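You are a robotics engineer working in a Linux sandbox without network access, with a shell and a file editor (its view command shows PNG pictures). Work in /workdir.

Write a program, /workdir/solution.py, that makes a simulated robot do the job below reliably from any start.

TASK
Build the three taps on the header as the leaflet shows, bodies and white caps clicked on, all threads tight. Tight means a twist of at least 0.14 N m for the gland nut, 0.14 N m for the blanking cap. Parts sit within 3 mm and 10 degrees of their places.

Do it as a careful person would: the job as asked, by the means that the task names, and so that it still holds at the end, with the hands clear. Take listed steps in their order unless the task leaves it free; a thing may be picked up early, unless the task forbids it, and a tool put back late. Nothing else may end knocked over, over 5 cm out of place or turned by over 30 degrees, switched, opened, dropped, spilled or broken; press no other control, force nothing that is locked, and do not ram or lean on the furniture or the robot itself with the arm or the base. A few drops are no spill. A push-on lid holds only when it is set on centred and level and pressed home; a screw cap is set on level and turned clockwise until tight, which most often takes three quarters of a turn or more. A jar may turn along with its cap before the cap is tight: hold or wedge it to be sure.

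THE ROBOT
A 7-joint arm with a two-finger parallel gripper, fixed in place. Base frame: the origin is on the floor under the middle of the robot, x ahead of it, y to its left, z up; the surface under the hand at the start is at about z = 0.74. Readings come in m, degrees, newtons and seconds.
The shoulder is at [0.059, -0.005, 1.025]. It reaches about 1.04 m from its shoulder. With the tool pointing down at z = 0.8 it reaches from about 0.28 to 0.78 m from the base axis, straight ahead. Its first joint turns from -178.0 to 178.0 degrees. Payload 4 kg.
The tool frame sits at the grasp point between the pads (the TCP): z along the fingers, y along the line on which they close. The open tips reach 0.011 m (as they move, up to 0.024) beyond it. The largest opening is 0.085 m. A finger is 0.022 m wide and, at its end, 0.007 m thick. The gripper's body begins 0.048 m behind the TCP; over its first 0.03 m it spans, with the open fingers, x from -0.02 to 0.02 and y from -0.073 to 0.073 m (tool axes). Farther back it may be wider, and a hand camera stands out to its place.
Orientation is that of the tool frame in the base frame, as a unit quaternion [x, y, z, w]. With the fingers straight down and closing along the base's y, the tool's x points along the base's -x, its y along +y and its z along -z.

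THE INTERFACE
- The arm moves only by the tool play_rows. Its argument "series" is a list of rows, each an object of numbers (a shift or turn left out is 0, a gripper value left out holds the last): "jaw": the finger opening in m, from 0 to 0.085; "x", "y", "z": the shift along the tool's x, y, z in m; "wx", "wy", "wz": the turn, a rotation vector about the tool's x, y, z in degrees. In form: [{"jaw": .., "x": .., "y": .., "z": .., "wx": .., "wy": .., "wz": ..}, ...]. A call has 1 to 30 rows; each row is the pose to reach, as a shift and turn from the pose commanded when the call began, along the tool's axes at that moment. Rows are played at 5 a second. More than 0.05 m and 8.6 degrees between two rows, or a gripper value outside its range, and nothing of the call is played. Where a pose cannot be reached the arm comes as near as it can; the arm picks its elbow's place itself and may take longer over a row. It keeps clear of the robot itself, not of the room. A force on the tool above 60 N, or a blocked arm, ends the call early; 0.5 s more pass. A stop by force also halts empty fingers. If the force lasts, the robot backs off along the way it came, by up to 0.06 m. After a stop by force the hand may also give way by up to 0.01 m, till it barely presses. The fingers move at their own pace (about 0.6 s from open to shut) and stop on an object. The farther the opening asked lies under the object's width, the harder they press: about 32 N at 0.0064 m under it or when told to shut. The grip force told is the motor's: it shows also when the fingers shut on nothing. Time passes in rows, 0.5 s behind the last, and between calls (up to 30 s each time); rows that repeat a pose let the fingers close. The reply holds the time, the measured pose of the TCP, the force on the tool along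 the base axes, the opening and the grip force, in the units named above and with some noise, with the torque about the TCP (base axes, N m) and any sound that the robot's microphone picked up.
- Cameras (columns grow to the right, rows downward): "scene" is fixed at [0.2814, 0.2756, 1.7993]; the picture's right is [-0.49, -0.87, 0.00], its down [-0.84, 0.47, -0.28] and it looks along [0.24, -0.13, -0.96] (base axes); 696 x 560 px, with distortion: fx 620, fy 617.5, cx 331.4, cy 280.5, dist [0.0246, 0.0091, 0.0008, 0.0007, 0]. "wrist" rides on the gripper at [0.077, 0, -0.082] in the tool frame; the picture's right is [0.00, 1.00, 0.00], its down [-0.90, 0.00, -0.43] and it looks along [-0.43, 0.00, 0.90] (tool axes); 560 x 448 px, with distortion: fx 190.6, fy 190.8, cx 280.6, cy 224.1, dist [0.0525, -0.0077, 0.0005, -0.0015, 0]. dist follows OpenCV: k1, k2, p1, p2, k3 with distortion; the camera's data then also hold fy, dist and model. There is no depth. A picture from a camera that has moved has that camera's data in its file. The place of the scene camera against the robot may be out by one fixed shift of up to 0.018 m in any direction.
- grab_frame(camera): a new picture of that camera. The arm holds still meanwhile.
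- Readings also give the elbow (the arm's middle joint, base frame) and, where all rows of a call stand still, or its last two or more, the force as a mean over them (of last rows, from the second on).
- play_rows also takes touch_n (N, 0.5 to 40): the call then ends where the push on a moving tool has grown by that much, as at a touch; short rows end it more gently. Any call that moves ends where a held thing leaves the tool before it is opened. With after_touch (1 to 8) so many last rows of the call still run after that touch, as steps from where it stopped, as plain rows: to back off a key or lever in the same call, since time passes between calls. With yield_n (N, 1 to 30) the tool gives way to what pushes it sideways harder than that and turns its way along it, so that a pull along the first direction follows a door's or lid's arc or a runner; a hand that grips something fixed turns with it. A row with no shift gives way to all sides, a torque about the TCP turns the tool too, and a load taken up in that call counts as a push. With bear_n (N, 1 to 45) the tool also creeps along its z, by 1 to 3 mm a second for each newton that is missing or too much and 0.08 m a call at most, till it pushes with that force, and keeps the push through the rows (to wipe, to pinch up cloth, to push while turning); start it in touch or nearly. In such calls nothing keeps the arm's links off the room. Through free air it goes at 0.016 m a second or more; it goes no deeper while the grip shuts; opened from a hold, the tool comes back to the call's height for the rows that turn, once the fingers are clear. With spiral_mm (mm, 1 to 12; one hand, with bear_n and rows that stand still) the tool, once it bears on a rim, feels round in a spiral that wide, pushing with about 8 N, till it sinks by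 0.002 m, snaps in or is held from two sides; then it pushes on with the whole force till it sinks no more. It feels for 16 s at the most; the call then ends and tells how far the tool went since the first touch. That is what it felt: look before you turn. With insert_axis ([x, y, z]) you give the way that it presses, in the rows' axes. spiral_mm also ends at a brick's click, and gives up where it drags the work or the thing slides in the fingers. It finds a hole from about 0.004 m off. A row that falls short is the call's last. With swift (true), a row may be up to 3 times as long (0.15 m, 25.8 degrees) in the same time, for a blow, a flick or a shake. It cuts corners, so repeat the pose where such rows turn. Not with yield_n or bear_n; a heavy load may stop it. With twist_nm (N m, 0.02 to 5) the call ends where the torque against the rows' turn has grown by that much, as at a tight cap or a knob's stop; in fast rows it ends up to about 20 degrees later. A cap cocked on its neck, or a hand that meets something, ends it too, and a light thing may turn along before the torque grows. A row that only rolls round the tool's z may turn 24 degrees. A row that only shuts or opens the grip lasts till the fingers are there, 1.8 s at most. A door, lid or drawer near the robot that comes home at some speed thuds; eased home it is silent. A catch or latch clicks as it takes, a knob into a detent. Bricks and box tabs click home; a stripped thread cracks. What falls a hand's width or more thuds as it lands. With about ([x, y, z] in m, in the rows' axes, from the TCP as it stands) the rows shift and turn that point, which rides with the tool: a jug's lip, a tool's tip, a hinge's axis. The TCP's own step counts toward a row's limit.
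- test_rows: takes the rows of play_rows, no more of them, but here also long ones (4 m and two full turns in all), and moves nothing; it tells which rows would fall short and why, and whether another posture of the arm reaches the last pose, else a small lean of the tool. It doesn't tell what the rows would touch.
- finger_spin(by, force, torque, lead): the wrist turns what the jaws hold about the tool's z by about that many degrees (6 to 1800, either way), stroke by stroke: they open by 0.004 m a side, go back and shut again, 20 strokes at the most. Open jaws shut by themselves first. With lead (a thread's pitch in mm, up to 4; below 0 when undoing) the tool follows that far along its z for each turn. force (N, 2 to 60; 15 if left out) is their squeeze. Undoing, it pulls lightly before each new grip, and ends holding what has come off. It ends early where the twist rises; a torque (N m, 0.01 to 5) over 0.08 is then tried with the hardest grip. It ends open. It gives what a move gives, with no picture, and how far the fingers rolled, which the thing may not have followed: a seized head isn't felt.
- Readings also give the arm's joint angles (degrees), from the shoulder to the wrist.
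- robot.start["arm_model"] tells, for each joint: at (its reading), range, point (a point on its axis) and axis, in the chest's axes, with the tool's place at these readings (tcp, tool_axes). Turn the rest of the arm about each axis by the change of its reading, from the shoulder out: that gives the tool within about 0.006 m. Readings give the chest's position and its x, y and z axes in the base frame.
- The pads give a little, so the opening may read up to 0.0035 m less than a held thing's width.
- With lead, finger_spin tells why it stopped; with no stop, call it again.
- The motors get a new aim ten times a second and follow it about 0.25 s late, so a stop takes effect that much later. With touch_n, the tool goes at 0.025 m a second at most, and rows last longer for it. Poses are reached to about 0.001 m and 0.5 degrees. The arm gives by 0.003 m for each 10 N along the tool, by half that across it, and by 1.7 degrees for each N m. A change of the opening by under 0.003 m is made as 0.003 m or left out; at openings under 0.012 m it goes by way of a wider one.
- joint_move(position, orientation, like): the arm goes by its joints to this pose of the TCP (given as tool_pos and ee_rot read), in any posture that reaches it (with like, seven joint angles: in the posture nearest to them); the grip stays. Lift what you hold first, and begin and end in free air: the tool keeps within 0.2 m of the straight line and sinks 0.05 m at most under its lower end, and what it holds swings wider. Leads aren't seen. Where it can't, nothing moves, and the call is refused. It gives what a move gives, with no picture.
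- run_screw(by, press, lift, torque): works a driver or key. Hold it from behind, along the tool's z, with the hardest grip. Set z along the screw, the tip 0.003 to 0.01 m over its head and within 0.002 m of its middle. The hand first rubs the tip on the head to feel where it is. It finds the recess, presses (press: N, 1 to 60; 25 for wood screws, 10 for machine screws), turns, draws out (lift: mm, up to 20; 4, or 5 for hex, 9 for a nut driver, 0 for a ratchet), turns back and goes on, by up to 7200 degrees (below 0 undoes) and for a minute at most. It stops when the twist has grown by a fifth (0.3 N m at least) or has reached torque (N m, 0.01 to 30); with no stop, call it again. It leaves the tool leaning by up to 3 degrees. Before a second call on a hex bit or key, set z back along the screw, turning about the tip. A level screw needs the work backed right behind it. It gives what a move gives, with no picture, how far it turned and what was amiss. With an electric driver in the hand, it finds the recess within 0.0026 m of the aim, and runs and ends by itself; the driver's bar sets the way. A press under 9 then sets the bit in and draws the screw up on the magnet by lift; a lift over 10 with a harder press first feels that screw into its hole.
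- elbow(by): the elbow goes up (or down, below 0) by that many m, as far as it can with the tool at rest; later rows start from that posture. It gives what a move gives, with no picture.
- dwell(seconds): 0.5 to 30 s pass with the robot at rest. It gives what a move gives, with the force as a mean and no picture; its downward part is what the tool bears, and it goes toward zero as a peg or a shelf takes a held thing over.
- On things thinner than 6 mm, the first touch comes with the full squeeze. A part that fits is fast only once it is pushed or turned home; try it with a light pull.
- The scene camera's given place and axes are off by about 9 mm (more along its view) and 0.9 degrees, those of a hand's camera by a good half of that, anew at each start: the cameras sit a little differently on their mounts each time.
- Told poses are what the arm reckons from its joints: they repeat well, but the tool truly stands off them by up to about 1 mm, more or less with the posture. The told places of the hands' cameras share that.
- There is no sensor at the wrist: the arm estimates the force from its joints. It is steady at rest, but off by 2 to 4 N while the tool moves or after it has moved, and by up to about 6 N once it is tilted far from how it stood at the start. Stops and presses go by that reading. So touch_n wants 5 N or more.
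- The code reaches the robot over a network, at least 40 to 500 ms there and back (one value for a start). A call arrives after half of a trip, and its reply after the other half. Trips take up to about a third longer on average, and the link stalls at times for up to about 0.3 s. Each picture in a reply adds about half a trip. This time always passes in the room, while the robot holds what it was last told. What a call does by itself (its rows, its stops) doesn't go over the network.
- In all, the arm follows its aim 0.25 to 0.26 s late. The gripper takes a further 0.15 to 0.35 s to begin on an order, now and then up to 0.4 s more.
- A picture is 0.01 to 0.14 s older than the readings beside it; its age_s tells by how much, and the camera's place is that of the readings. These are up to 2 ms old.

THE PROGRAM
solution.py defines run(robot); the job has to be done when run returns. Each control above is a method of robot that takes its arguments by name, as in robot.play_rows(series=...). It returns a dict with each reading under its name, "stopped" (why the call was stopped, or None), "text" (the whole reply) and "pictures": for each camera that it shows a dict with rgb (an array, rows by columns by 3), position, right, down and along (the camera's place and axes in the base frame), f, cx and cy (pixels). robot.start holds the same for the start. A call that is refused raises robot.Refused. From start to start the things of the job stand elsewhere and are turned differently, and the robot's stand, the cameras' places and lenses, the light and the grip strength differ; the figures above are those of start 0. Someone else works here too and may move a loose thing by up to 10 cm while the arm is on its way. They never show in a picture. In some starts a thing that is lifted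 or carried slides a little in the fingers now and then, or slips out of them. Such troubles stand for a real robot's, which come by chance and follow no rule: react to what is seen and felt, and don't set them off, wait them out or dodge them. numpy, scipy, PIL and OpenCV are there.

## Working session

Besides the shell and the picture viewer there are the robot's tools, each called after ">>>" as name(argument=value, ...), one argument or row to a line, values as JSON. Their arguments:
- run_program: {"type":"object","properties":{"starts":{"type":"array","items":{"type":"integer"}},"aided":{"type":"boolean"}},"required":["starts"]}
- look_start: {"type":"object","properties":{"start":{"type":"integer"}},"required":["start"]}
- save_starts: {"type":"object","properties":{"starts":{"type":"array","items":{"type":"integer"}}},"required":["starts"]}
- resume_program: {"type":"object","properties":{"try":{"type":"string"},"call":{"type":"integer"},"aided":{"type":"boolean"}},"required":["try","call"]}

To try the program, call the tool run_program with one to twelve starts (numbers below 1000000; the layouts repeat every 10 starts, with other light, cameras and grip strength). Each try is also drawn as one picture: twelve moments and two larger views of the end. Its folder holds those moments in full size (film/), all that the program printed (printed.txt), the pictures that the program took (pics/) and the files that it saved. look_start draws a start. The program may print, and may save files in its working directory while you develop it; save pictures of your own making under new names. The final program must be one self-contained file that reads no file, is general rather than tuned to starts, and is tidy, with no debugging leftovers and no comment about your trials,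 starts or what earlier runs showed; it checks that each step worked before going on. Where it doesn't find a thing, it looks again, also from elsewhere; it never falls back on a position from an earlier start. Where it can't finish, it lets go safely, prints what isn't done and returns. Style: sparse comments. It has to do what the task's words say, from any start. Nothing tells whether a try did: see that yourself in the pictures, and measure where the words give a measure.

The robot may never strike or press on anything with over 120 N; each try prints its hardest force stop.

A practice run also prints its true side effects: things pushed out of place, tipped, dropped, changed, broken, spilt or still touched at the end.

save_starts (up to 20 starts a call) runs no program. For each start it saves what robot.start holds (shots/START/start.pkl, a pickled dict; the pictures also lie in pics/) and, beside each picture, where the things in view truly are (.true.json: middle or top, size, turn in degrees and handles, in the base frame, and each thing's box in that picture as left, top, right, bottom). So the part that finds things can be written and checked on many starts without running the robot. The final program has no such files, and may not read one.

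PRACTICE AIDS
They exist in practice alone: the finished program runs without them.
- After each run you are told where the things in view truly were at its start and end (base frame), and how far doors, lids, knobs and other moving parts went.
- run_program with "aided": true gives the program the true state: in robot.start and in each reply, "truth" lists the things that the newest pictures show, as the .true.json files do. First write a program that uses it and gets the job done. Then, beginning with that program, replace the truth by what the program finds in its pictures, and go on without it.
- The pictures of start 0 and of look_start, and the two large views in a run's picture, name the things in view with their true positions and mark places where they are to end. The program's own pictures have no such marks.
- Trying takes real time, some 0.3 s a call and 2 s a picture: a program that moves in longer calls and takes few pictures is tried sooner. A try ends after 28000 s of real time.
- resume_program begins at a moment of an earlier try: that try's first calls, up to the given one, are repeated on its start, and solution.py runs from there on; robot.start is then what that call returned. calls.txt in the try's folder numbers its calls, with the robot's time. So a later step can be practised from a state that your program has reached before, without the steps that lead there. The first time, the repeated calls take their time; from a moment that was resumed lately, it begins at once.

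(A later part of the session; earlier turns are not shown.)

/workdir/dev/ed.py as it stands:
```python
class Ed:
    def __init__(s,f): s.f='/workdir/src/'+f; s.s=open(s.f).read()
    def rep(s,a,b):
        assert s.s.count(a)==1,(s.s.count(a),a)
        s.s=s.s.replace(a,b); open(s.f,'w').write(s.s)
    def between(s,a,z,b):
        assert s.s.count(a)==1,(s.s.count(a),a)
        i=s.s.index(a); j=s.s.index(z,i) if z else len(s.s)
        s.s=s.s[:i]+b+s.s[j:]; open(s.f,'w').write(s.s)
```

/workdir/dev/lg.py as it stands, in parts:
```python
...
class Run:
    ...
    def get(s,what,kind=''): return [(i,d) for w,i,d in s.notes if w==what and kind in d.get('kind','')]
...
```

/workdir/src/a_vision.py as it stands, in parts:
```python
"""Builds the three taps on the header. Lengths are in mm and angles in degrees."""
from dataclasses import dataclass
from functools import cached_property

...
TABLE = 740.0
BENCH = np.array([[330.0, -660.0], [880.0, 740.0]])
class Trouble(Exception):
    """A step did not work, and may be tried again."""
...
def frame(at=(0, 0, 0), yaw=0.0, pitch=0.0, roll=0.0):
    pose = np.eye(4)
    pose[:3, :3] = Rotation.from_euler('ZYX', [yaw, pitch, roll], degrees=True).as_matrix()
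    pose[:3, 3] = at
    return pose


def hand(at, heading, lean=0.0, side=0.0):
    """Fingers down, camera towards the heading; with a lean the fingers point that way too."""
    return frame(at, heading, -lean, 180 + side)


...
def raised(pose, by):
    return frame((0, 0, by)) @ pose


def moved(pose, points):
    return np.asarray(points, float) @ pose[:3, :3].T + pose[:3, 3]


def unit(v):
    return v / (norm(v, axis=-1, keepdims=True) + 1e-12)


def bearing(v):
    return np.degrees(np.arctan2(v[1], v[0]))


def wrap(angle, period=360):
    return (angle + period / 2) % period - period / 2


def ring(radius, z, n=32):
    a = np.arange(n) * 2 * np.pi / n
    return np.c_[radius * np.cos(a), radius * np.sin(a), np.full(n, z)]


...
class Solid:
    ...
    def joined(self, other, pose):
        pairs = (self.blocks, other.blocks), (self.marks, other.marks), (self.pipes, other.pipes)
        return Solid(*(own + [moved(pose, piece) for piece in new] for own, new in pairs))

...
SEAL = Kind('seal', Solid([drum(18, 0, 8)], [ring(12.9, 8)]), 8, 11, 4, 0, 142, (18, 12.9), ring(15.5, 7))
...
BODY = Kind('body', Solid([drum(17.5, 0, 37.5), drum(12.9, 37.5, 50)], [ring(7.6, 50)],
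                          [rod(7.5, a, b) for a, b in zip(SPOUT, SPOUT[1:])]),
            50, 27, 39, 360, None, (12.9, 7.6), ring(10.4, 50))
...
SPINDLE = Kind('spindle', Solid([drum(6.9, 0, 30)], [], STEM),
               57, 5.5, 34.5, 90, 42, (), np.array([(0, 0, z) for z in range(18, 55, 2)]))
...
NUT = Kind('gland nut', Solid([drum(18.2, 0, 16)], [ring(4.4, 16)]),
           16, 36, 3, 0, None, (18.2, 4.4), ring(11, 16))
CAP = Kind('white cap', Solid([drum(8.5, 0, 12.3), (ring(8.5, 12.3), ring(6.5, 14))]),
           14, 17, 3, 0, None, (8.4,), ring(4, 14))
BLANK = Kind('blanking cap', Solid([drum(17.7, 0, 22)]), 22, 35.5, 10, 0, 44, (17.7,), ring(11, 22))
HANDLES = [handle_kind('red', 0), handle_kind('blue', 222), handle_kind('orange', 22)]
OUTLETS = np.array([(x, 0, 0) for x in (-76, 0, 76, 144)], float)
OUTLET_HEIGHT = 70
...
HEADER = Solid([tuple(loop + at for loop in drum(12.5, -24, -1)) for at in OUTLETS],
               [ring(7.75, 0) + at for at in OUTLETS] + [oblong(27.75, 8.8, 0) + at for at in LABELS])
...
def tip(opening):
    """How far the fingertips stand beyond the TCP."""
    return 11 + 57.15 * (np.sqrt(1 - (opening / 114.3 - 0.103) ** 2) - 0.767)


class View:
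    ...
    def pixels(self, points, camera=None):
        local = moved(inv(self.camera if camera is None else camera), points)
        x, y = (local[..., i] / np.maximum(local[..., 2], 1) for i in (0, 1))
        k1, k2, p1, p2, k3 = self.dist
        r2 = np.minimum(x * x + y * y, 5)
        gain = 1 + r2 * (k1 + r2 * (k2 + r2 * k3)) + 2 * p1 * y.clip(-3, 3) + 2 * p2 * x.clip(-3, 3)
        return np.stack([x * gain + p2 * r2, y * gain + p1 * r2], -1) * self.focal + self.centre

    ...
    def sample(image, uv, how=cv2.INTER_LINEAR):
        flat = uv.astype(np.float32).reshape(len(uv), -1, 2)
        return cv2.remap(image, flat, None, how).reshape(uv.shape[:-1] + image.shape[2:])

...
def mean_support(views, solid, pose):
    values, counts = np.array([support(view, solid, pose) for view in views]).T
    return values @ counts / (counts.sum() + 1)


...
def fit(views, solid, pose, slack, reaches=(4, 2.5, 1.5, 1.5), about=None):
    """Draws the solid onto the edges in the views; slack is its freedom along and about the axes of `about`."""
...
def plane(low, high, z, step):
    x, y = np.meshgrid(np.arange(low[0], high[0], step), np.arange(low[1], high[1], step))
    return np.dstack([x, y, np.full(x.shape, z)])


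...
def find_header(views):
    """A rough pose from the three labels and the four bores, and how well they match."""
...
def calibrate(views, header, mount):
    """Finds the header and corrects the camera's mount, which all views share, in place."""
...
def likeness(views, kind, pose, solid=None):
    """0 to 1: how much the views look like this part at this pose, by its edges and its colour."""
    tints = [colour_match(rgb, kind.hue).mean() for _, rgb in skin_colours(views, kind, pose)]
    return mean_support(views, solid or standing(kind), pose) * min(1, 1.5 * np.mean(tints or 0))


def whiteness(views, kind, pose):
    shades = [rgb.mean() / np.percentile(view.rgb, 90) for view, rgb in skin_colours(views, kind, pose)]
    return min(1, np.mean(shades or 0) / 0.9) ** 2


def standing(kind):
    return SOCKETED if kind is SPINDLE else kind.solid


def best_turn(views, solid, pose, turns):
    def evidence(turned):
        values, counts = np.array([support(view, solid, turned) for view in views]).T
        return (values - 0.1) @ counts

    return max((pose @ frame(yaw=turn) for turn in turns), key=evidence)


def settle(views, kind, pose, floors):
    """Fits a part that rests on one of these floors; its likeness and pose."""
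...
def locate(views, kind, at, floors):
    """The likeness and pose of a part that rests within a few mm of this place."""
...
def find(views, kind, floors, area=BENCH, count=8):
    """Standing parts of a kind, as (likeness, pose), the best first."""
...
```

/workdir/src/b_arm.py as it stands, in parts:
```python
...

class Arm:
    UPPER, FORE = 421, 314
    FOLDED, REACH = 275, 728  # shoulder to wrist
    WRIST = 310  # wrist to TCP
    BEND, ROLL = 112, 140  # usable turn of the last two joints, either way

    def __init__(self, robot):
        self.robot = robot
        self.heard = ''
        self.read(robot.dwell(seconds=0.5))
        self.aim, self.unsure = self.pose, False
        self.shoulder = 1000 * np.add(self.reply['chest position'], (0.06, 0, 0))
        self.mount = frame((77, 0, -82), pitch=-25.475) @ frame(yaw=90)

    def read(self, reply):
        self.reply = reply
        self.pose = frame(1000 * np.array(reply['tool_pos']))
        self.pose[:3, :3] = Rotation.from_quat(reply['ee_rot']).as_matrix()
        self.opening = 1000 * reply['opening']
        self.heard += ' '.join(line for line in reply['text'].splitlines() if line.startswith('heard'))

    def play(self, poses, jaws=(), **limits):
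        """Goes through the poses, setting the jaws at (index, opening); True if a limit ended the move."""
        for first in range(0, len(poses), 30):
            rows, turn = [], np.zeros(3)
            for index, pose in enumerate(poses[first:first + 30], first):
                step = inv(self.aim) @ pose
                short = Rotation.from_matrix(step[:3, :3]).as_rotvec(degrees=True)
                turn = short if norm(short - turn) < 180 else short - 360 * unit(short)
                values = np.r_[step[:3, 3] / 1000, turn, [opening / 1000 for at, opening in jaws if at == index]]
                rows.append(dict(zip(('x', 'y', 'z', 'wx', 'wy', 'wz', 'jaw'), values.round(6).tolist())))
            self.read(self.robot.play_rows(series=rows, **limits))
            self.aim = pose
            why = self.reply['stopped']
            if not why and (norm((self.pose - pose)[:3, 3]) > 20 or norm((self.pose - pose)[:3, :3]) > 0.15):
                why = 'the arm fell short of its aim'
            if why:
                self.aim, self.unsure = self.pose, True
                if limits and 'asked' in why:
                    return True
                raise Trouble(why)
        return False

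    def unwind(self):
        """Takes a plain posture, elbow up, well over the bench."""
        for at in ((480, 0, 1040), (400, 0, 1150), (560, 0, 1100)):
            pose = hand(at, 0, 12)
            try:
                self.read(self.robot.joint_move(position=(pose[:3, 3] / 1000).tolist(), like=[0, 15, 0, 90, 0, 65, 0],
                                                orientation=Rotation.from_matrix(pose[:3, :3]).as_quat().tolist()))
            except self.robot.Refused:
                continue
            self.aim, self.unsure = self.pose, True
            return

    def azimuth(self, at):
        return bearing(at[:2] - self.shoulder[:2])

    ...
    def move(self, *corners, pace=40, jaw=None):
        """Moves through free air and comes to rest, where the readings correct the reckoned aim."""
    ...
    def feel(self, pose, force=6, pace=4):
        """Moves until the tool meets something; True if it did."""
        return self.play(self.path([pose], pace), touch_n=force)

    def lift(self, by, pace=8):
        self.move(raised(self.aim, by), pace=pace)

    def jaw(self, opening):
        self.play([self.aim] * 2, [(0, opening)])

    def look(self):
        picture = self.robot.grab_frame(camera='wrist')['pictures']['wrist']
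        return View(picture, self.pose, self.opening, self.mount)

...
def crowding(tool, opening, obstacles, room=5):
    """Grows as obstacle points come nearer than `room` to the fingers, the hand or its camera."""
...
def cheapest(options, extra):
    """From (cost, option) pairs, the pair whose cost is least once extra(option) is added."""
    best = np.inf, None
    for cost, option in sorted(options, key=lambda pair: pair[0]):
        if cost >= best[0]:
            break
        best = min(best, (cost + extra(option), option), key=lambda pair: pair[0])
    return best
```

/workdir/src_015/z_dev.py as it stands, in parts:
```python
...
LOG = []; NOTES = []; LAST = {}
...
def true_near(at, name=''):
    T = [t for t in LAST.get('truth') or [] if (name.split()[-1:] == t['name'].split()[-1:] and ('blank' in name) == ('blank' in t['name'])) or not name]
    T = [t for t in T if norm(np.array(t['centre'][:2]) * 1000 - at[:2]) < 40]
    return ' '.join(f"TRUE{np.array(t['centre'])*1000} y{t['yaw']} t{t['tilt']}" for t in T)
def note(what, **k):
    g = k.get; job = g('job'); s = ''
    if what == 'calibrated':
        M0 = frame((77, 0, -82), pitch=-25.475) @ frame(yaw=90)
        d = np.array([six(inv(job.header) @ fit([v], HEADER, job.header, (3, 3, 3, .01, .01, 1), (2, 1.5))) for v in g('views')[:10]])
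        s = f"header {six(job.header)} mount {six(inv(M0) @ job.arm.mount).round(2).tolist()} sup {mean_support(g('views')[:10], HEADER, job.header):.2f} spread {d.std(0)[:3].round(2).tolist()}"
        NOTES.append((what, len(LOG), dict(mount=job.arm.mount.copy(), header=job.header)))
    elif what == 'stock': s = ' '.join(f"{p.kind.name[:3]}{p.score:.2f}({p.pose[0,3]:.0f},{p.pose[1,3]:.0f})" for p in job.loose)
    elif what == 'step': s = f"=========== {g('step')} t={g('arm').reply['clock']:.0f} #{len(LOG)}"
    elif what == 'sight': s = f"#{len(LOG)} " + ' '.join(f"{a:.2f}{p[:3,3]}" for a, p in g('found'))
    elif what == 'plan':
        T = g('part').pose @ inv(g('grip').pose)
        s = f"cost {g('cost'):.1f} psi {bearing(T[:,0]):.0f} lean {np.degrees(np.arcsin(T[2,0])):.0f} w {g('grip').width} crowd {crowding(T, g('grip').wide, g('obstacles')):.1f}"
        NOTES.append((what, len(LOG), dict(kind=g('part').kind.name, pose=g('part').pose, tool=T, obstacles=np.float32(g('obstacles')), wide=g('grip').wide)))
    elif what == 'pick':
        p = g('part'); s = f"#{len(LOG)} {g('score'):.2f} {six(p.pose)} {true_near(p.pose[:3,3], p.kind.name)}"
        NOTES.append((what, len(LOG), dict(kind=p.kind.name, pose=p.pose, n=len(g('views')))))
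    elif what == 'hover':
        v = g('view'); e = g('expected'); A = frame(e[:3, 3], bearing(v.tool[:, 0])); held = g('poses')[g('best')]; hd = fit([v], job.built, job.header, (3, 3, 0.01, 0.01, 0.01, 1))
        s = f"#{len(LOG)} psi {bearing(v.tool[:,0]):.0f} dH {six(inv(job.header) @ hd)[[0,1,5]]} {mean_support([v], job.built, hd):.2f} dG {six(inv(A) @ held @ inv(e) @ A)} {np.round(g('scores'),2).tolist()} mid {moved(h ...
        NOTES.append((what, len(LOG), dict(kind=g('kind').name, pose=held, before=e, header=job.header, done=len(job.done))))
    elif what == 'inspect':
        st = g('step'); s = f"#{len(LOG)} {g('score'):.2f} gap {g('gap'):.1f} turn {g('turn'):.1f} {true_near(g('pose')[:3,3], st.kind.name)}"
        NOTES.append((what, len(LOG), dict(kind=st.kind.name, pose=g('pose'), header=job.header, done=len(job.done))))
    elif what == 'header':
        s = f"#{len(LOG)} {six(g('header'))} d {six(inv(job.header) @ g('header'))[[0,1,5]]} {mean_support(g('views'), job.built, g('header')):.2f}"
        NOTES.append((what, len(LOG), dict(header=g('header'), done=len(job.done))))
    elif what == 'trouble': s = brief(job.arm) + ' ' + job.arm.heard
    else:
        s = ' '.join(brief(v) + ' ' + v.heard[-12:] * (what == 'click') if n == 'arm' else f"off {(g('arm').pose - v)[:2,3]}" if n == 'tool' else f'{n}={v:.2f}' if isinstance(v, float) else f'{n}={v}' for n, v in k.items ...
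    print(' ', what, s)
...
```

```bash
cd /workdir/src; cat > c_job.py <<'E'
from b_arm import *  # DEV
def note(*a, **k): pass  # DEV


# ---------------------------------------------------------------- the job

@dataclass(frozen=True)
class Step:
    kind: Kind
    outlet: int
    seat: float  # height of the part's foot over the outlet's top, when home
    entry: float  # height of the top of what it goes onto
    rest: float  # how far short of home it stops, before it is let go, pushed or turned
    leeway: float  # if it stops more than this earlier, it has caught on an edge
    turn: float = 0

    @property
    def place(self):
        return frame(OUTLETS[self.outlet] + (0, 0, self.seat), self.turn)

    def __str__(self):
        return f"{self.kind.name} on the {('HOT', 'COLD', 'RINSE', 'spare')[self.outlet]} outlet"


TIGHT = 0.14
PITCH = 2
TRAY_FLOOR, PLATE_TOP = 4, 10.5
REGRIP = 4  # the cost of setting a part down to grip it afresh
TAPS = range(3)
STEPS = ([Step(SEAL, i, -24, 0, 20, 1) for i in TAPS] + [Step(BODY, i, -16, 0, 1.5, 8, -90) for i in TAPS]
         + [Step(SPINDLE, i, 4, 34, 0, 15) for i in TAPS] + [Step(NUT, i, 23, 61, 6, 2.5) for i in TAPS]
         + [Step(HANDLES[i], i, 39, 61, 0, 6) for i in TAPS] + [Step(CAP, i, 53, 61, 2, 3) for i in TAPS]
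         + [Step(BLANK, 3, -16, 0, 6, 5)])


@dataclass(eq=False)
class Part:
    kind: Kind
    pose: np.ndarray
    score: float

    @property
    def points(self):
        return moved(self.pose, self.kind.solid.points[::5])


@dataclass
class Grip:
    """A part's pose in the tool's frame, and the opening at which the pads meet it."""
    kind: Kind
    pose: np.ndarray
    width: float

    @property
    def wide(self):
        return self.width + (7 if self.kind is SEAL else 10)


def grips(kind):
    """The ways to hold a standing part, as (cost, grip). A seal is taken by its wall."""
    for turn in range(0, 360, 90 if kind in HANDLES or kind is SPINDLE else 10):
        by_wings = kind in HANDLES and turn % 180 != 0
        for lean in (0, 5, 10, 15, 20, 25, 30, 35, 40, 45, -5, -10, -15):
            for shift in (0, -3, 3, -6, 6) if kind is CAP or kind in HANDLES else (0,):
                sin, cos = np.sin(np.radians(abs(lean))), np.cos(np.radians(lean))
                width = 50 if by_wings else kind.width
                tool = frame(yaw=turn) @ hand((shift, 0, kind.tips + 10 * cos + 11 * sin), 0, lean)
                tool = tool @ frame((0, 12.8 * (kind is SEAL), 10 - tip(width)))
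                cost = abs(lean) / 12 + 0.5 * (lean != 0) + abs(shift) / 3 + 2.5 * by_wings
                yield cost, Grip(kind, inv(tool), width)


def clutter(view, at, half, but=None):
    """Points on the sharp edges round a place: tray rims, pegs and other low things."""
    points = plane(at - half, at + half, TABLE + 13, 1)
    uv = view.pixels(points)
    free = view.clear().copy()
    for block in standing(but.kind).blocks + standing(but.kind).pipes if but else []:
        corners = view.pixels(moved(but.pose, np.vstack(block)))
        cv2.fillConvexPoly(free, cv2.convexHull(np.int32(corners.round())), 0)
    free = cv2.erode(view.sample(free, uv), np.ones((7, 7))) > 0.99
    shade = cv2.GaussianBlur(np.log(view.sample(view.rgb, uv).mean(2) + 10), (0, 0), 1)
    sharp = abs(shade - cv2.GaussianBlur(shade, (0, 0), 1.5)) * free
    labels = cv2.connectedComponents(np.uint8(sharp > 0.025))[1]
    large = np.bincount(labels.ravel(), sharp.ravel()) > 1.5
    return points[large[labels] & (labels > 0)][::5]


def least_likeness(kind):
    return 0.18 if kind is SPINDLE else 0.3


class Job:
    def __init__(self, robot):
        self.arm = Arm(robot)
        self.header = None
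        self.built = HEADER
        self.done = []
        self.loose = []
        self.doubted = []
        self.missed = []
        self.grip = None
        self.tight = False

    # ------------------------------------------------------------ getting about

    def obstacles(self, near, but=None):
        y, z = np.mgrid[-700:700:15, 0:250:15].reshape(2, -1)
        back = np.c_[BENCH[1, 0] - 50 + 0.6 * z, y, TABLE + z]
        points = np.vstack([back, moved(self.header, self.built.points[::4])]
                           + [part.points for part in self.loose if part is not but])
        return points[norm(points[:, :2] - near[:2], axis=1) < 200]

    def travel(self, goal, jaw=None):
        """Up, across and down, with the fingers and what they hold over everything on the way."""
        arm, grip = self.arm, self.grip
        top, hang = TABLE + 62, 25
        if self.header is not None:
            points = moved(self.header, self.built.points[::10])
            way = np.linspace(arm.aim[:2, 3], goal[:2, 3], 30)
            top = points[norm(points[:, None, :2] - way, axis=2).min(1) < 120, 2].max(initial=top)
        if grip:
            hang = 8 + max(hang, *(pose[2, 3] - moved(pose @ grip.pose, grip.kind.solid.points)[:, 2].min()
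                                   for pose in (arm.aim, goal)))
        height = top + hang + 6
        corners = [raised(pose, height - pose[2, 3]) for pose in (arm.aim, goal) if pose[2, 3] < height - 1]
        arm.move(*corners, goal, jaw=None if grip else jaw, pace=30 if grip else 40)

    def stand_back(self):
        """Raises the hand well over the bench, with the arm in a plain posture."""
        pose = hand((480, np.clip(self.arm.aim[1, 3], -200, 200), TABLE + 300), 0, 12)
        with suppress(Trouble):
            self.arm.move(raised(self.arm.aim, max(pose[2, 3] - self.arm.aim[2, 3] - 80, 0)), pose)
        if self.arm.pose[2, 3] > TABLE + 220:
            self.arm.unwind(pose)

    def look_down(self, at, clear=95):
        """A picture from straight above a place."""
        arm = self.arm
        obstacles = self.obstacles(at)
        options = []
        for heading in range(0, 360, 15):
            for lean in (0, 15, 30, 45):
                for more in (0, 40, 85):
                    pose = hand((0, 0, TABLE + clear + more), heading, lean)
                    pose[:2, 3] = at[:2] - (pose @ arm.mount)[:2, 3]
                    turn = abs(arm.roll(pose) - arm.roll(arm.aim))
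                    options.append((arm.effort(pose) + turn / 200 + lean / 30 + more / 40, pose))
        self.travel(cheapest(options, lambda pose: crowding(pose, arm.opening, obstacles, 15))[1])
        return arm.look()

    # ------------------------------------------------------------ finding things

    def sweep(self, x=595):
        views = []
        for y in np.linspace(-430, 430, 6) * (1 if self.arm.aim[1, 3] < 0 else -1):
            self.travel(hand((x, y, TABLE + 225), 0, 12), jaw=0)
            views.append(self.arm.look())
        return views

    def seek_header(self, views):
        score, header = find_header(views)
        if score < 0.4:
            views += self.sweep(450)
            score, header = find_header(views)
        if score < 0.2:
            raise Trouble('the header is nowhere to be seen')
        return header

    def survey(self):
        """Finds the header, calibrates the camera on it, and finds the parts."""
        self.stand_back()
        views = self.sweep()
        self.header = header = self.seek_header(views)
        middle = moved(header, (34, -20, -20))
        azimuth = self.arm.azimuth(middle)
        close = []
        for roll, lean, side in ((0, 30, 0), (0, -15, 0), (100, 0, 25), (125, 0, 0), (40, 0, 0), (-45, 0, 0),
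                                 (-100, 0, -25), (-125, 0, 0), (-90, -25, 0), (-90, 30, 0)):
            pose = hand((0, 0, header[2, 3] + 55), azimuth + roll, lean, side)
            camera = pose @ self.arm.mount
            sight = 0.7 * unit(camera[:3, :3] @ (0, -0.25, 1)) + (0, 0, -0.3)
            pose[:2, 3] = (middle - camera[:3, 3] - sight * (middle[2] - camera[2, 3]) / sight[2])[:2]
            self.travel(pose)
            close.append(self.arm.look())
        self.header = calibrate(close + views, header, self.arm.mount)
        note('calibrated', job=self, views=close + views)
        if mean_support(close, HEADER, self.header) < 0.4:
            raise Trouble('the header could not be measured')
        self.take_stock(views)

    def measure_header(self):
        """Finds the header anew, in case it has been shifted."""
        for attempt in range(3):
            if attempt:
                header = self.seek_header(self.sweep())
                self.header = raised(header, self.header[2, 3] - header[2, 3])
            views = [self.look_down(moved(self.header, at), 190) for at in ((-40, -25, 0), (110, -25, 0))]
            header = fit(views, self.built, self.header, (5, 5, 0.01, 0.01, 0.01, 3), (5, 3, 2, 1.5, 1.5))
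            note('header', job=self, header=header, views=views)
            if mean_support(views, self.built, header) > 0.3:
                self.header = header
                return
        raise Trouble('the header is nowhere to be seen')

    def header_stands(self, view, step):
        header = fit([view], self.built, self.header, (3, 3, 0.01, 0.01, 0.01, 1))
        shift = moved(header, OUTLETS[step.outlet]) - moved(self.header, OUTLETS[step.outlet])
        note('stands', job=self, view=view, header=header, shift=shift)
        return mean_support([view], self.built, header) > 0.25 and norm(shift) < 2

    def floors(self, at=None):
        heights = [0, TRAY_FLOOR]
        if at is not None and (abs(moved(inv(self.header), at)[:2] - (34, -15)) < (145, 60)).all():
            heights = [PLATE_TOP]
        return self.header[2, 3] - OUTLET_HEIGHT + np.array(heights)

    def take_stock(self, views):
        """Lists the loose parts, and looks from elsewhere too if any are missing."""
        wanted = Counter(step.kind for step in STEPS if step not in self.done)
        self.list_parts(views, wanted)
        if wanted - Counter(part.kind for part in self.loose):
            self.list_parts(views + self.sweep(450), wanted)

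    def list_parts(self, views, wanted):
        self.loose = []
        built = moved(self.header, self.built.points[::4])
        built = built[built[:, 2] > self.header[2, 3] - 30]
        for kind in [BODY, SEAL, BLANK, *HANDLES, SPINDLE, NUT, CAP]:
            for score, pose in find(views, kind, self.floors()) if wanted[kind] else []:
                score *= whiteness(views, kind, pose) if kind is CAP else 1
                taken = np.vstack([built] + [part.points for part in self.loose if part.score > 0.7 * score])
                if (score > least_likeness(kind) and norm(taken[:, :2] - pose[:2, 3], axis=1).min() > 6.5
                        and all(norm((part.pose - pose)[:2, 3]) > 12 for part in self.loose)):
                    self.loose.append(Part(kind, pose, score))
        note('stock', job=self)

    def sight(self, kind):
        """A loose part of this kind, and a new picture of it from above."""
        parts = [part for part in self.loose if part.kind is kind]
        if not parts:
            raise Trouble(f'no {kind.name} is to be seen')
        part = max(parts, key=lambda part: part.score
                   - 0.15 * sum(norm(part.pose[:2, 3] - at) < 10 for at in self.doubted))
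        at = part.pose[:3, 3]
        self.doubted.append(at[:2])
        view, floors = self.look_down(at), self.floors(at)
        found = [locate([view], kind, at, floors)] + find([view], kind, floors, (at[:2] - 40, at[:2] + 40), 2)
        note('sight', kind=kind, found=found)
        for score, pose in sorted(found, key=lambda one: -one[0]):
            if score > least_likeness(kind) and norm(pose[:2, 3] - at[:2]) < 15:
                part.pose = pose
                return part, view
        raise Trouble(f'the {kind.name} is no longer there')

    # ------------------------------------------------------------ handling

    def placing(self, step, grip, obstacles):
        """The best turn of the part on its outlet for this grip, as (cost, the tool's pose when it is home)."""
        options = []
        for turn in range(0, 360, int(step.kind.period) or 15):
            tool = self.header @ step.place @ frame(yaw=turn) @ inv(grip.pose)
            effort = min(self.arm.effort(raised(tool, step.entry - step.seat + 6)), 2 * REGRIP)
            options.append((effort + abs(wrap(bearing(tool[:, 0]) - self.heading(step))) / 300, tool))
        return cheapest(options, lambda tool: 4 * crowding(tool, grip.wide, obstacles))

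    def heading(self, step):
        """The way along the header that the camera best faces."""
        along = bearing(self.header[:, 0])
        roll = wrap(along - self.arm.azimuth(moved(self.header, OUTLETS[step.outlet])))
        return along + 180 * (abs(roll) > 125)

    def over(self, step, tips, opening):
        """The hand upright over an outlet, its fingertips that far above the foot of the seated part."""
        at = moved(self.header, OUTLETS[step.outlet] + (0, 0, step.seat + tips + tip(opening)))
        return hand(at, self.heading(step))

    def neighbours(self, step):
        axis = moved(self.header, OUTLETS[step.outlet])
        points = self.obstacles(axis)
        return points[norm(points[:, :2] - axis[:2], axis=1) > 27]

    def plan_grip(self, step, part, view):
        arm = self.arm
        obstacles = self.obstacles(part.pose[:, 3], part)
        edges = clutter(view, part.pose[:3, 3], 60, part)
        neighbours = self.neighbours(step)
        options = []
        for cost, grip in grips(part.kind):
            tool = part.pose @ inv(grip.pose)
            cost += 3 * sum(norm((tool - bad)[:3, 3]) < 4 and tool[:3, 1] @ bad[:3, 1] > 0.95 for bad in self.missed)
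            options.append((cost + arm.effort(raised(tool, 25)) + abs(arm.roll(tool) - arm.roll(arm.aim)) / 400, grip))

        def extra(grip):
            tool = part.pose @ inv(grip.pose)
            return (4 * crowding(tool, grip.wide, obstacles) + crowding(tool, grip.wide, edges, 3)
                    + min(self.placing(step, grip, neighbours)[0], REGRIP))

        cost, grip = cheapest(options, extra)
        note('plan', cost=cost, grip=grip, part=part, obstacles=edges)
        return grip

    def pick(self, step):
        arm, kind = self.arm, step.kind
        part, above = self.sight(kind)
        views = [above]
        grip = self.plan_grip(step, part, above)
        tool = part.pose @ inv(grip.pose)
        low = raised(tool, kind.height - kind.tips + 8)
        high = raised(low, max(TABLE + 85 - low[2, 3], 5))
        if norm((low @ arm.mount - above.camera)[:2, 3]) < 50:
            self.travel(frame(np.r_[-70 * unit(tool[:2, 0]), 10]) @ high)
            views.append(arm.look())
        self.travel(high, jaw=grip.wide)
        if arm.feel(low, pace=5):
            raise Trouble('something is in the way of the hand')
        arm.move(low)
        views.append(arm.look())
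        part.pose = settle(views, kind, part.pose, self.floors(part.pose[:3, 3]))[1]
        note('pick', part=part, score=likeness(views[-1:], kind, part.pose), views=views)
        if likeness(views[-1:], kind, part.pose) < 0.6 * least_likeness(kind):
            raise Trouble(f'the {kind.name} is no longer there')
        tool = part.pose @ inv(grip.pose)
        arm.move(raised(tool, kind.height - kind.tips + 4))
        self.missed.append(tool)
        if arm.feel(tool, pace=3) and arm.pose[2, 3] > tool[2, 3] + 2:
            raise Trouble('something is in the way of the fingers')
        arm.jaw(max(grip.width - 7, 0))
        if kind is SPINDLE and 1 < arm.opening - grip.width < 3:  # held across the corners of its square
            tool = frame(part.pose[:3, 3], -40 * np.sign(arm.roll(tool))) @ frame(-part.pose[:3, 3]) @ tool
            arm.jaw(grip.wide)
            arm.move(tool)
            arm.jaw(0)
        note('gripped', arm=arm)
        if abs(arm.opening - grip.width) > (1 if kind is SPINDLE else 2.5):
            raise Trouble(f'the fingers missed the {kind.name}')
        grip.pose[:3, 3] += (inv(arm.pose) @ tool)[:3, 3] * (1, 0, 1)
        self.grip = grip
        self.loose.remove(part)
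        del self.missed[-1], self.doubted[-1]
        arm.lift(20, pace=5)

    def holding(self):
        return self.grip is not None and self.arm.opening > self.grip.width - 3.5

    def set_down(self):
        """Stands the held part on a free patch of the bench, within easy reach."""
        arm, grip = self.arm, self.grip
        near = np.array([480, np.clip(arm.aim[1, 3], -300, 300), TABLE])
        self.travel(hand(near + (-90, 0, 220), 0, 10))
        view = arm.look()
        obstacles = self.obstacles(near)
        things = np.vstack([obstacles, clutter(view, near, 260)])
        spots = plane(near - (80, 160, 0), near + (100, 161, 0), TABLE, 20).reshape(-1, 3)
        seen = view.sample(view.clear(), view.pixels(spots[:, None] + ring(45, 0))).min(1) > 0
        room = norm(spots[:, None, :2] - things[:, :2], axis=2).min(1, initial=80) * seen
        options = []
        for cost, spot in zip(norm(spots - near, axis=1) / 200 - room / 10, spots):
            tools = [frame(spot, yaw) @ inv(grip.pose) for yaw in range(0, 360, 30)]
            options += [(cost + arm.effort(raised(tool, 40)) + abs(arm.roll(tool)) / 300, tool) for tool in tools]
        tool = cheapest(options, lambda tool: 4 * crowding(tool, grip.wide, obstacles))[1]
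        self.travel(raised(tool, 35))
        arm.feel(raised(tool, -6), pace=3)
        self.loose.append(Part(grip.kind, tool @ grip.pose, 1))
        note('set down', arm=arm, room=room.max())
        self.release()

    def release(self):
        self.arm.jaw(self.grip.wide if self.grip else min(self.arm.opening + 10, 85))
        self.grip = None
        self.arm.lift(32)

    def let_go(self):
        if self.holding():
            self.arm.lift(20)
            self.set_down()
        else:
            self.release()

    def offer(self, step):
        """Brings the held part down on its outlet as far as it goes freely."""
        arm = self.arm
        clear = step.entry - step.seat
        for attempt in range(2):
            cost, home = self.placing(step, self.grip, self.neighbours(step))
            if cost > REGRIP:
                raise Trouble('it has to be gripped another way')
            self.travel(raised(home, clear + 16))
            if attempt or self.header_stands(arm.look(), step):
                break
            self.measure_header()
        for shift in [(0, 0, 0), (0, 0.6, 0), *ring(0.7, 0, 4), *ring(1.5, 0, 6)]:
            if not self.holding():
                raise Trouble('it has slipped out')
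            tool = frame(home[:3, :3] @ shift * (1, 1, 0)) @ home
            arm.move(raised(tool, clear + (4 if any(shift) else 12)), pace=8)
            arm.feel(raised(tool, step.rest - 5), pace=2.5)
            short = arm.pose[2, 3] - home[2, 3] - step.rest
            note('touch', arm=arm, short=short, tool=tool)
            if short < step.leeway:
                return self.release()
            if short + step.rest > clear + 2.5:
                break
            arm.lift(clear + 4 - short - step.rest)
        raise Trouble('it does not go on')

    # ------------------------------------------------------------ fastening

    def inspect(self, step):
        """The pose of the part on an outlet in the frame of its seat, or None if it is not there."""
        kind = step.kind
        self.travel(self.over(step, step.entry - step.seat + kind.height + 4, 45), jaw=45)
        views = [self.arm.look()]
        home = self.header @ step.place

        def score(pose):
            return likeness(views, kind, pose, kind.solid)

        pose = max((raised(home, gap) for gap in np.arange(-1, step.entry - step.seat + 2, 0.5)), key=score)
        if kind.period > 90:
            pose = best_turn(views, kind.solid, pose, np.arange(0, kind.period, 2) - kind.period / 2)
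        poses = [fit(views, kind.solid, pose, (0.1, 0.1, 2, 0.01, 0.01, 3 if kind.period > 90 else 0.01), (1.5, 1.5))]
        if kind is SEAL:
            poses += [fit(views, kind.solid, home @ frame((0, 0, 18), yaw, 22), (1.5, 1.5, 2, 8, 8, 0.01))
                      for yaw in range(0, 360, 45)]
        pose = max(poses, key=score)
        note('inspect', job=self, step=step, pose=pose, score=score(pose), offset=inv(home) @ pose)
        return inv(home) @ pose if score(pose) > (0.3 if kind.hue is None else 0.06) else None

    def press(self, step, opening, start, force):
        """Pushes the part down with the fingertips."""
        arm = self.arm
        home = self.over(step, step.kind.height, opening)
        arm.move(raised(home, start + 4), jaw=opening)
        arm.feel(raised(home, -1 - 0.8 * force), force, pace=1.5 if start < 10 else 3)
        note('click', arm=arm, short=arm.pose[2, 3] - home[2, 3])
        arm.move(raised(home, start + 12), pace=8)

    def close_on(self, tool, width):
        arm = self.arm
        arm.move(raised(tool, 25), jaw=width + 10)
        if arm.feel(tool) and arm.pose[2, 3] > tool[2, 3] + 2:
            raise Trouble('something is in the way of the fingers')
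        arm.jaw(width - 9)
        if abs(arm.opening - width) > 3:
            raise Trouble('the fingers missed it')

    def unhook(self, step, offset):
        """Lifts off a seal that hangs askew on the rim of its outlet."""
        pose = self.header @ step.place @ offset
        wall = moved(pose, ring(15.5, 4))
        at = np.r_[wall[wall[:, 2].argmax(), :2], self.header[2, 3] + 1 + tip(SEAL.width)]
        inwards = bearing(pose[:2, 3] - at[:2])
        tool = min((hand(at, inwards + turn) for turn in (-90, 90)), key=self.arm.effort)
        self.close_on(tool, SEAL.width)
        level = frame(at, inwards) @ frame((12.8, 0, -tip(SEAL.width) - 1))
        self.grip = Grip(SEAL, inv(tool) @ level, SEAL.width)
        self.let_go()

    def straighten(self, step, gap, turn):
        tool = self.over(step, gap + step.kind.tips, step.kind.width)
        self.close_on(tool @ frame(yaw=-turn), step.kind.width)
        self.arm.move(tool)
        self.release()

    def screw(self, step, gap):
        """Runs the part down its thread stroke by stroke, until it has proved tight twice running."""
        arm, kind = self.arm, step.kind
        top = self.over(step, gap + kind.tips + 1, kind.width)[:3, 3]
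        first, stroke = (arm.azimuth(top) + 120, 240) if kind is NUT else (self.heading(step) + 40, 80)
        self.close_on(hand(top, first), kind.width)
        turned = proofs = 0
        stiff = False

        def sunk(turn):
            return min(PITCH * turn / 360, max(gap, 0) + 0.5)

        while PITCH * turned / 360 < gap + 6:
            if stiff or proofs:
                twist = self.try_twist()
            else:
                twist = None
                poses = [arm.aim @ frame((0, 0, sunk(turned + turn) - sunk(turned)), turn)
                         for turn in range(8, stroke + 1, 8)]
                stiff = arm.play(poses, twist_nm=0.3) or PITCH * (turned + stroke) / 360 > gap + 1
                note('stroke', arm=arm, stiff=stiff)
            back = max((first - bearing(arm.aim[:, 0]) + 20) % 360 - 20, 1)
            turned += back
            if twist is not None:
                arm.jaw(kind.width + 9)
                note('slack', arm=arm)
                stiff, proofs = False, (proofs + 1) * (twist - arm.reply['moment'][2] > 2.2 * TIGHT)
                if proofs == 2:
                    self.tight = True
                    return arm.lift(32)
            poses = [arm.aim @ frame(yaw=-turn) for turn in np.linspace(0, back, int(back / 23) + 2)]
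            arm.play(poses + [hand(top - (0, 0, sunk(turned)), first)] * 4,
                     [(0, kind.width + 9), (len(poses) + 2, kind.width - 9)])
        raise Trouble('it does not get tight')

    def try_twist(self):
        """Turns on by degrees; the greatest twist felt, in N m."""
        twists = []
        while len(twists) < 11 and max(twists, default=0) < 0.5:
            self.arm.play([self.arm.aim @ frame(yaw=turn) for turn in (2, 4, 4)])
            twists.append(self.arm.reply['moment'][2])
        note('twists', twists=twists)
        return max(twists)

    def secure(self, step):
        """Pushes or screws a part home; False if it is not on its outlet."""
        kind = step.kind
        for attempt in range(5):
            offset = self.inspect(step)
            if offset is None:
                return False
            gap, turn, tilt = offset[2, 3], bearing(offset[:, 0]), np.degrees(np.arcsin(norm(offset[:2, 2])))
            if kind is SEAL and gap > 2.5 and tilt > (10 if attempt else 21):
                self.unhook(step, offset)
                return False
            if kind is SEAL and gap > 2.5:
                self.press(step, 29.5, 24, 7)
            elif kind.period > 90 and abs(turn) > 5:
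                self.straighten(step, gap, turn)
            elif kind in (BODY, CAP) and 'snap' not in self.arm.heard:
                self.press(step, 0, max(gap + 2, 4), min(28 + 6 * attempt, 40))
            elif kind in (NUT, BLANK) and (gap > 2 or not self.tight):
                self.screw(step, gap)
            elif gap > (5 if kind is SPINDLE else 2.5):
                self.press(step, 14 * (kind in HANDLES), max(gap + 2, 8), 8)
            else:
                return True
        raise Trouble('it does not go home')

    # ------------------------------------------------------------ the whole job

    def regroup(self):
        self.let_go()
        self.stand_back()
        self.measure_header()
        self.take_stock(self.sweep())

    def complete(self, step):
        offered = False
        for attempt in range(8):
            try:
                if attempt:
                    offered = offered and not self.holding()
                    self.regroup()
                if not offered:
                    self.pick(step)
                    if self.placing(step, self.grip, self.neighbours(step))[0] > REGRIP:
                        self.set_down()
                        self.pick(step)
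                    offered, self.tight, self.arm.heard = True, False, ''
                    self.offer(step)
                if self.secure(step):
                    return
                offered = False
                print(f'{step}: it is not on the outlet')
            except Trouble as trouble:
                print(f'{step}: {trouble}')
                note('trouble', job=self)
        raise Trouble(f'the {step} could not be fitted')

    def work(self):
        try:
            self.survey()
        except Trouble as trouble:
            print(f'Looking again: {trouble}')
            self.arm.mount = MOUNT.copy()
            self.survey()
        for step in STEPS:
            note('step', step=step, arm=self.arm)
            self.complete(step)
            self.done.append(step)
            self.built = self.built.joined(step.kind.solid, step.place)
            if step.outlet == 2:
                self.measure_header()
        for step in STEPS:
            if step.kind in HANDLES:  # the handles alone can still be turned by a touch
                self.done.remove(step)
                if self.secure(step):
                    self.done.append(step)

    def withdraw(self):
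        for _ in range(2):
            with suppress(Trouble):
                if self.grip or self.arm.reply['grasp_force'] > 5:
                    self.let_go()
        with suppress(Trouble):
            if self.holding():
                self.arm.feel(raised(self.arm.aim, TABLE + 15 - self.arm.aim[2, 3]))
                self.release()
        self.stand_back()


def run(robot):
    job = Job(robot)
    try:
        job.work()
    except Trouble as trouble:
        print(f'Stopped: {trouble}')
    job.withdraw()
    undone = [str(step) for step in STEPS if step not in job.done]
    print('Not done: ' + '; '.join(undone) if undone else 'The three taps are built and the spare outlet is capped.')
E
cd ../dev; cat > /workdir/dev/e_.py <<'E'
from ed import Ed
a=Ed('a_vision.py')
a.rep("from dataclasses import dataclass\n","from collections import Counter\nfrom contextlib import suppress\nfrom dataclasses import dataclass\n")
b=Ed('b_arm.py')
b.rep("class Arm:\n","MOUNT = frame((77, 0, -82), pitch=-25.475) @ frame(yaw=90)\n\n\nclass Arm:\n")
b.rep("self.mount = frame((77, 0, -82), pitch=-25.475) @ frame(yaw=90)","self.mount = MOUNT.copy()")
b.rep("""            self.read(self.robot.play_rows(series=rows, **limits))
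""","""            try:
                self.read(self.robot.play_rows(series=rows, **limits))
            except self.robot.Refused as refusal:
                raise Trouble(refusal) from None
""")
b.between("    def unwind(self):","    def azimuth",'''    def unwind(self, pose):
        """Goes to the pose by the joints, in a plain posture with the elbow up."""
        with suppress(self.robot.Refused):
            self.read(self.robot.joint_move(position=(pose[:3, 3] / 1000).tolist(), like=[0, 15, 0, 90, 0, 65, 0],
                                            orientation=Rotation.from_matrix(pose[:3, :3]).as_quat().tolist()))
            self.aim, self.unsure = self.pose, True

''')
b.rep("""        best = min(best, (cost + extra(option), option), key=lambda pair: pair[0])
    return best""","""        best = min(best, (cost + extra(option), option), key=lambda pair: pair[0])
    if best[1] is None:
        raise Trouble('out of reach')
    return best""")
z=Ed('z_dev.py')
z.between("    elif what == 'hover':","    elif what == 'header':","""    elif what == 'stands':
        v = g('view'); held = v.tool @ job.grip.pose; k = job.grip.kind
        s = f"#{len(LOG)} psi {bearing(v.tool[:,0]):.0f} dH {g('shift')[:2]} {mean_support([v], job.built, g('header')):.2f} mid {moved(held,(0,0,k.height/2))} {true_near(held[:3,3], k.name)}"
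        NOTES.append((what, len(LOG), dict(kind=k.name, pose=held, header=job.header, done=len(job.done))))
    elif what == 'inspect':
        st = g('step'); o = g('offset'); s = f"#{len(LOG)} {g('score'):.2f} gap {o[2,3]:.1f} turn {bearing(o[:,0]):.1f} tilt {np.degrees(np.arcsin(norm(o[:2,2]))):.0f} {true_near(g('pose')[:3,3], st.kind.name)}"
        NOTES.append((what, len(LOG), dict(kind=st.kind.name, pose=g('pose'), header=job.header, done=len(job.done))))
""")
z.rep("    elif what == 'stock': s = ' '.join(","    elif what == 'stock': s = f'#{len(LOG)} ' + ' '.join(")
E
python e_.py; ../src/build; python - <<'E'
from lg import *
for s in range(30,40):
    r=Run(15,s); print(s,[ (l[0],l[2].get('tool_pos'),l[2].get('joint angles')) for l in r.log[:2]])
E
```

```text
30 [('dwell', [0.459, -0.0305, 1.0394], [124.7, -51.4, 74.5, 93.9, 49.8, 99.4, 132.5]), ('joint_move', [0.4799, -0.0005, 1.0399], [-5.8, 8.0, -6.3, 100.5, 1.1, 59.5, -1.0])]
31 [('dwell', [0.4521, 0.0843, 1.0407], [-31.6, 25.1, -64.4, 90.6, 22.9, 78.9, 144.9]), ('joint_move', [0.4799, -0.0, 1.0402], [-9.5, 8.3, -10.9, 100.1, 2.2, 59.8, -1.9])]
32 [('dwell', [0.4369, 0.144, 1.012], [-10.5, 20.1, -42.5, 94.3, 14.1, 71.2, 145.0]), ('joint_move', [0.4802, 0.0, 1.0398], [-6.0, 8.2, -6.9, 100.3, 1.6, 59.7, -1.2])]
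33 [('dwell', [0.525, 0.1424, 1.0909], [-6.0, 29.3, -41.9, 66.4, 19.1, 90.8, 148.2]), ('joint_move', [0.4803, 0.0003, 1.0402], [-7.1, 8.0, -8.1, 100.4, 1.5, 59.4, -1.3])]
34 [('dwell', [0.5281, -0.1282, 1.0315], [8.6, 27.7, 39.4, 78.1, -17.4, 80.3, -149.6]), ('joint_move', [0.4801, -0.0001, 1.0402], [-6.0, 7.9, -6.5, 100.5, 0.9, 59.4, -0.5])]
35 [('dwell', [0.4151, 0.1685, 1.0326], [-9.4, 18.2, -46.3, 93.4, 13.6, 74.3, 140.7]), ('joint_move', [0.4803, 0.0002, 1.0399], [-8.1, 8.2, -9.3, 100.3, 2.0, 59.6, -1.5])]
36 [('dwell', [0.4564, -0.2679, 1.0608], [-17.1, 24.3, 27.3, 74.8, -10.9, 83.5, -136.3]), ('joint_move', [0.4797, 0.0002, 1.0404], [-9.1, 8.2, -10.4, 100.2, 2.0, 59.8, -1.9])]
37 [('dwell', [0.321, -0.2915, 1.0846], [-47.3, 10.9, 1.4, 87.1, -0.3, 82.0, -131.2]), ('joint_move', [0.4798, -0.0002, 1.0402], [-9.4, 8.4, -10.6, 100.0, 2.0, 60.1, -1.7])]
38 [('dwell', [0.4374, -0.0138, 1.0555], [120.9, -41.6, 78.9, 95.4, 40.9, 93.2, 137.2]), ('joint_move', [0.4797, -0.0003, 1.0395], [-5.2, 8.0, -5.8, 100.4, 1.2, 59.7, -1.1])]
39 [('dwell', [0.4586, -0.04, 1.0993], [122.4, -42.9, 77.6, 84.6, 42.8, 102.3, 142.0]), ('joint_move', [0.4803, -0.0002, 1.04], [-3.8, 8.2, -4.2, 100.1, 0.8, 60.0, -0.4])]
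```

```bash
cd /workdir/dev; cat > e_.py <<'E'
from ed import Ed
c=Ed('c_job.py')
c.between("        pose = hand((480, np.clip(self.arm.aim[1, 3], -200, 200)","    def look_down",'''        arm, pose = self.arm, hand((480, 0, TABLE + 300), 0, 12)
        if arm.aim[2, 3] < TABLE + 240 or arm.aim[0, 3] > 600:
            with suppress(Trouble):
                arm.move(raised(arm.aim, max(TABLE + 220 - arm.aim[2, 3], 0)), pose)
        if arm.pose[2, 3] > TABLE + 215:
            arm.unwind(pose)

''')
E
python e_.py; ../src/build
```

```text
(no output)
```

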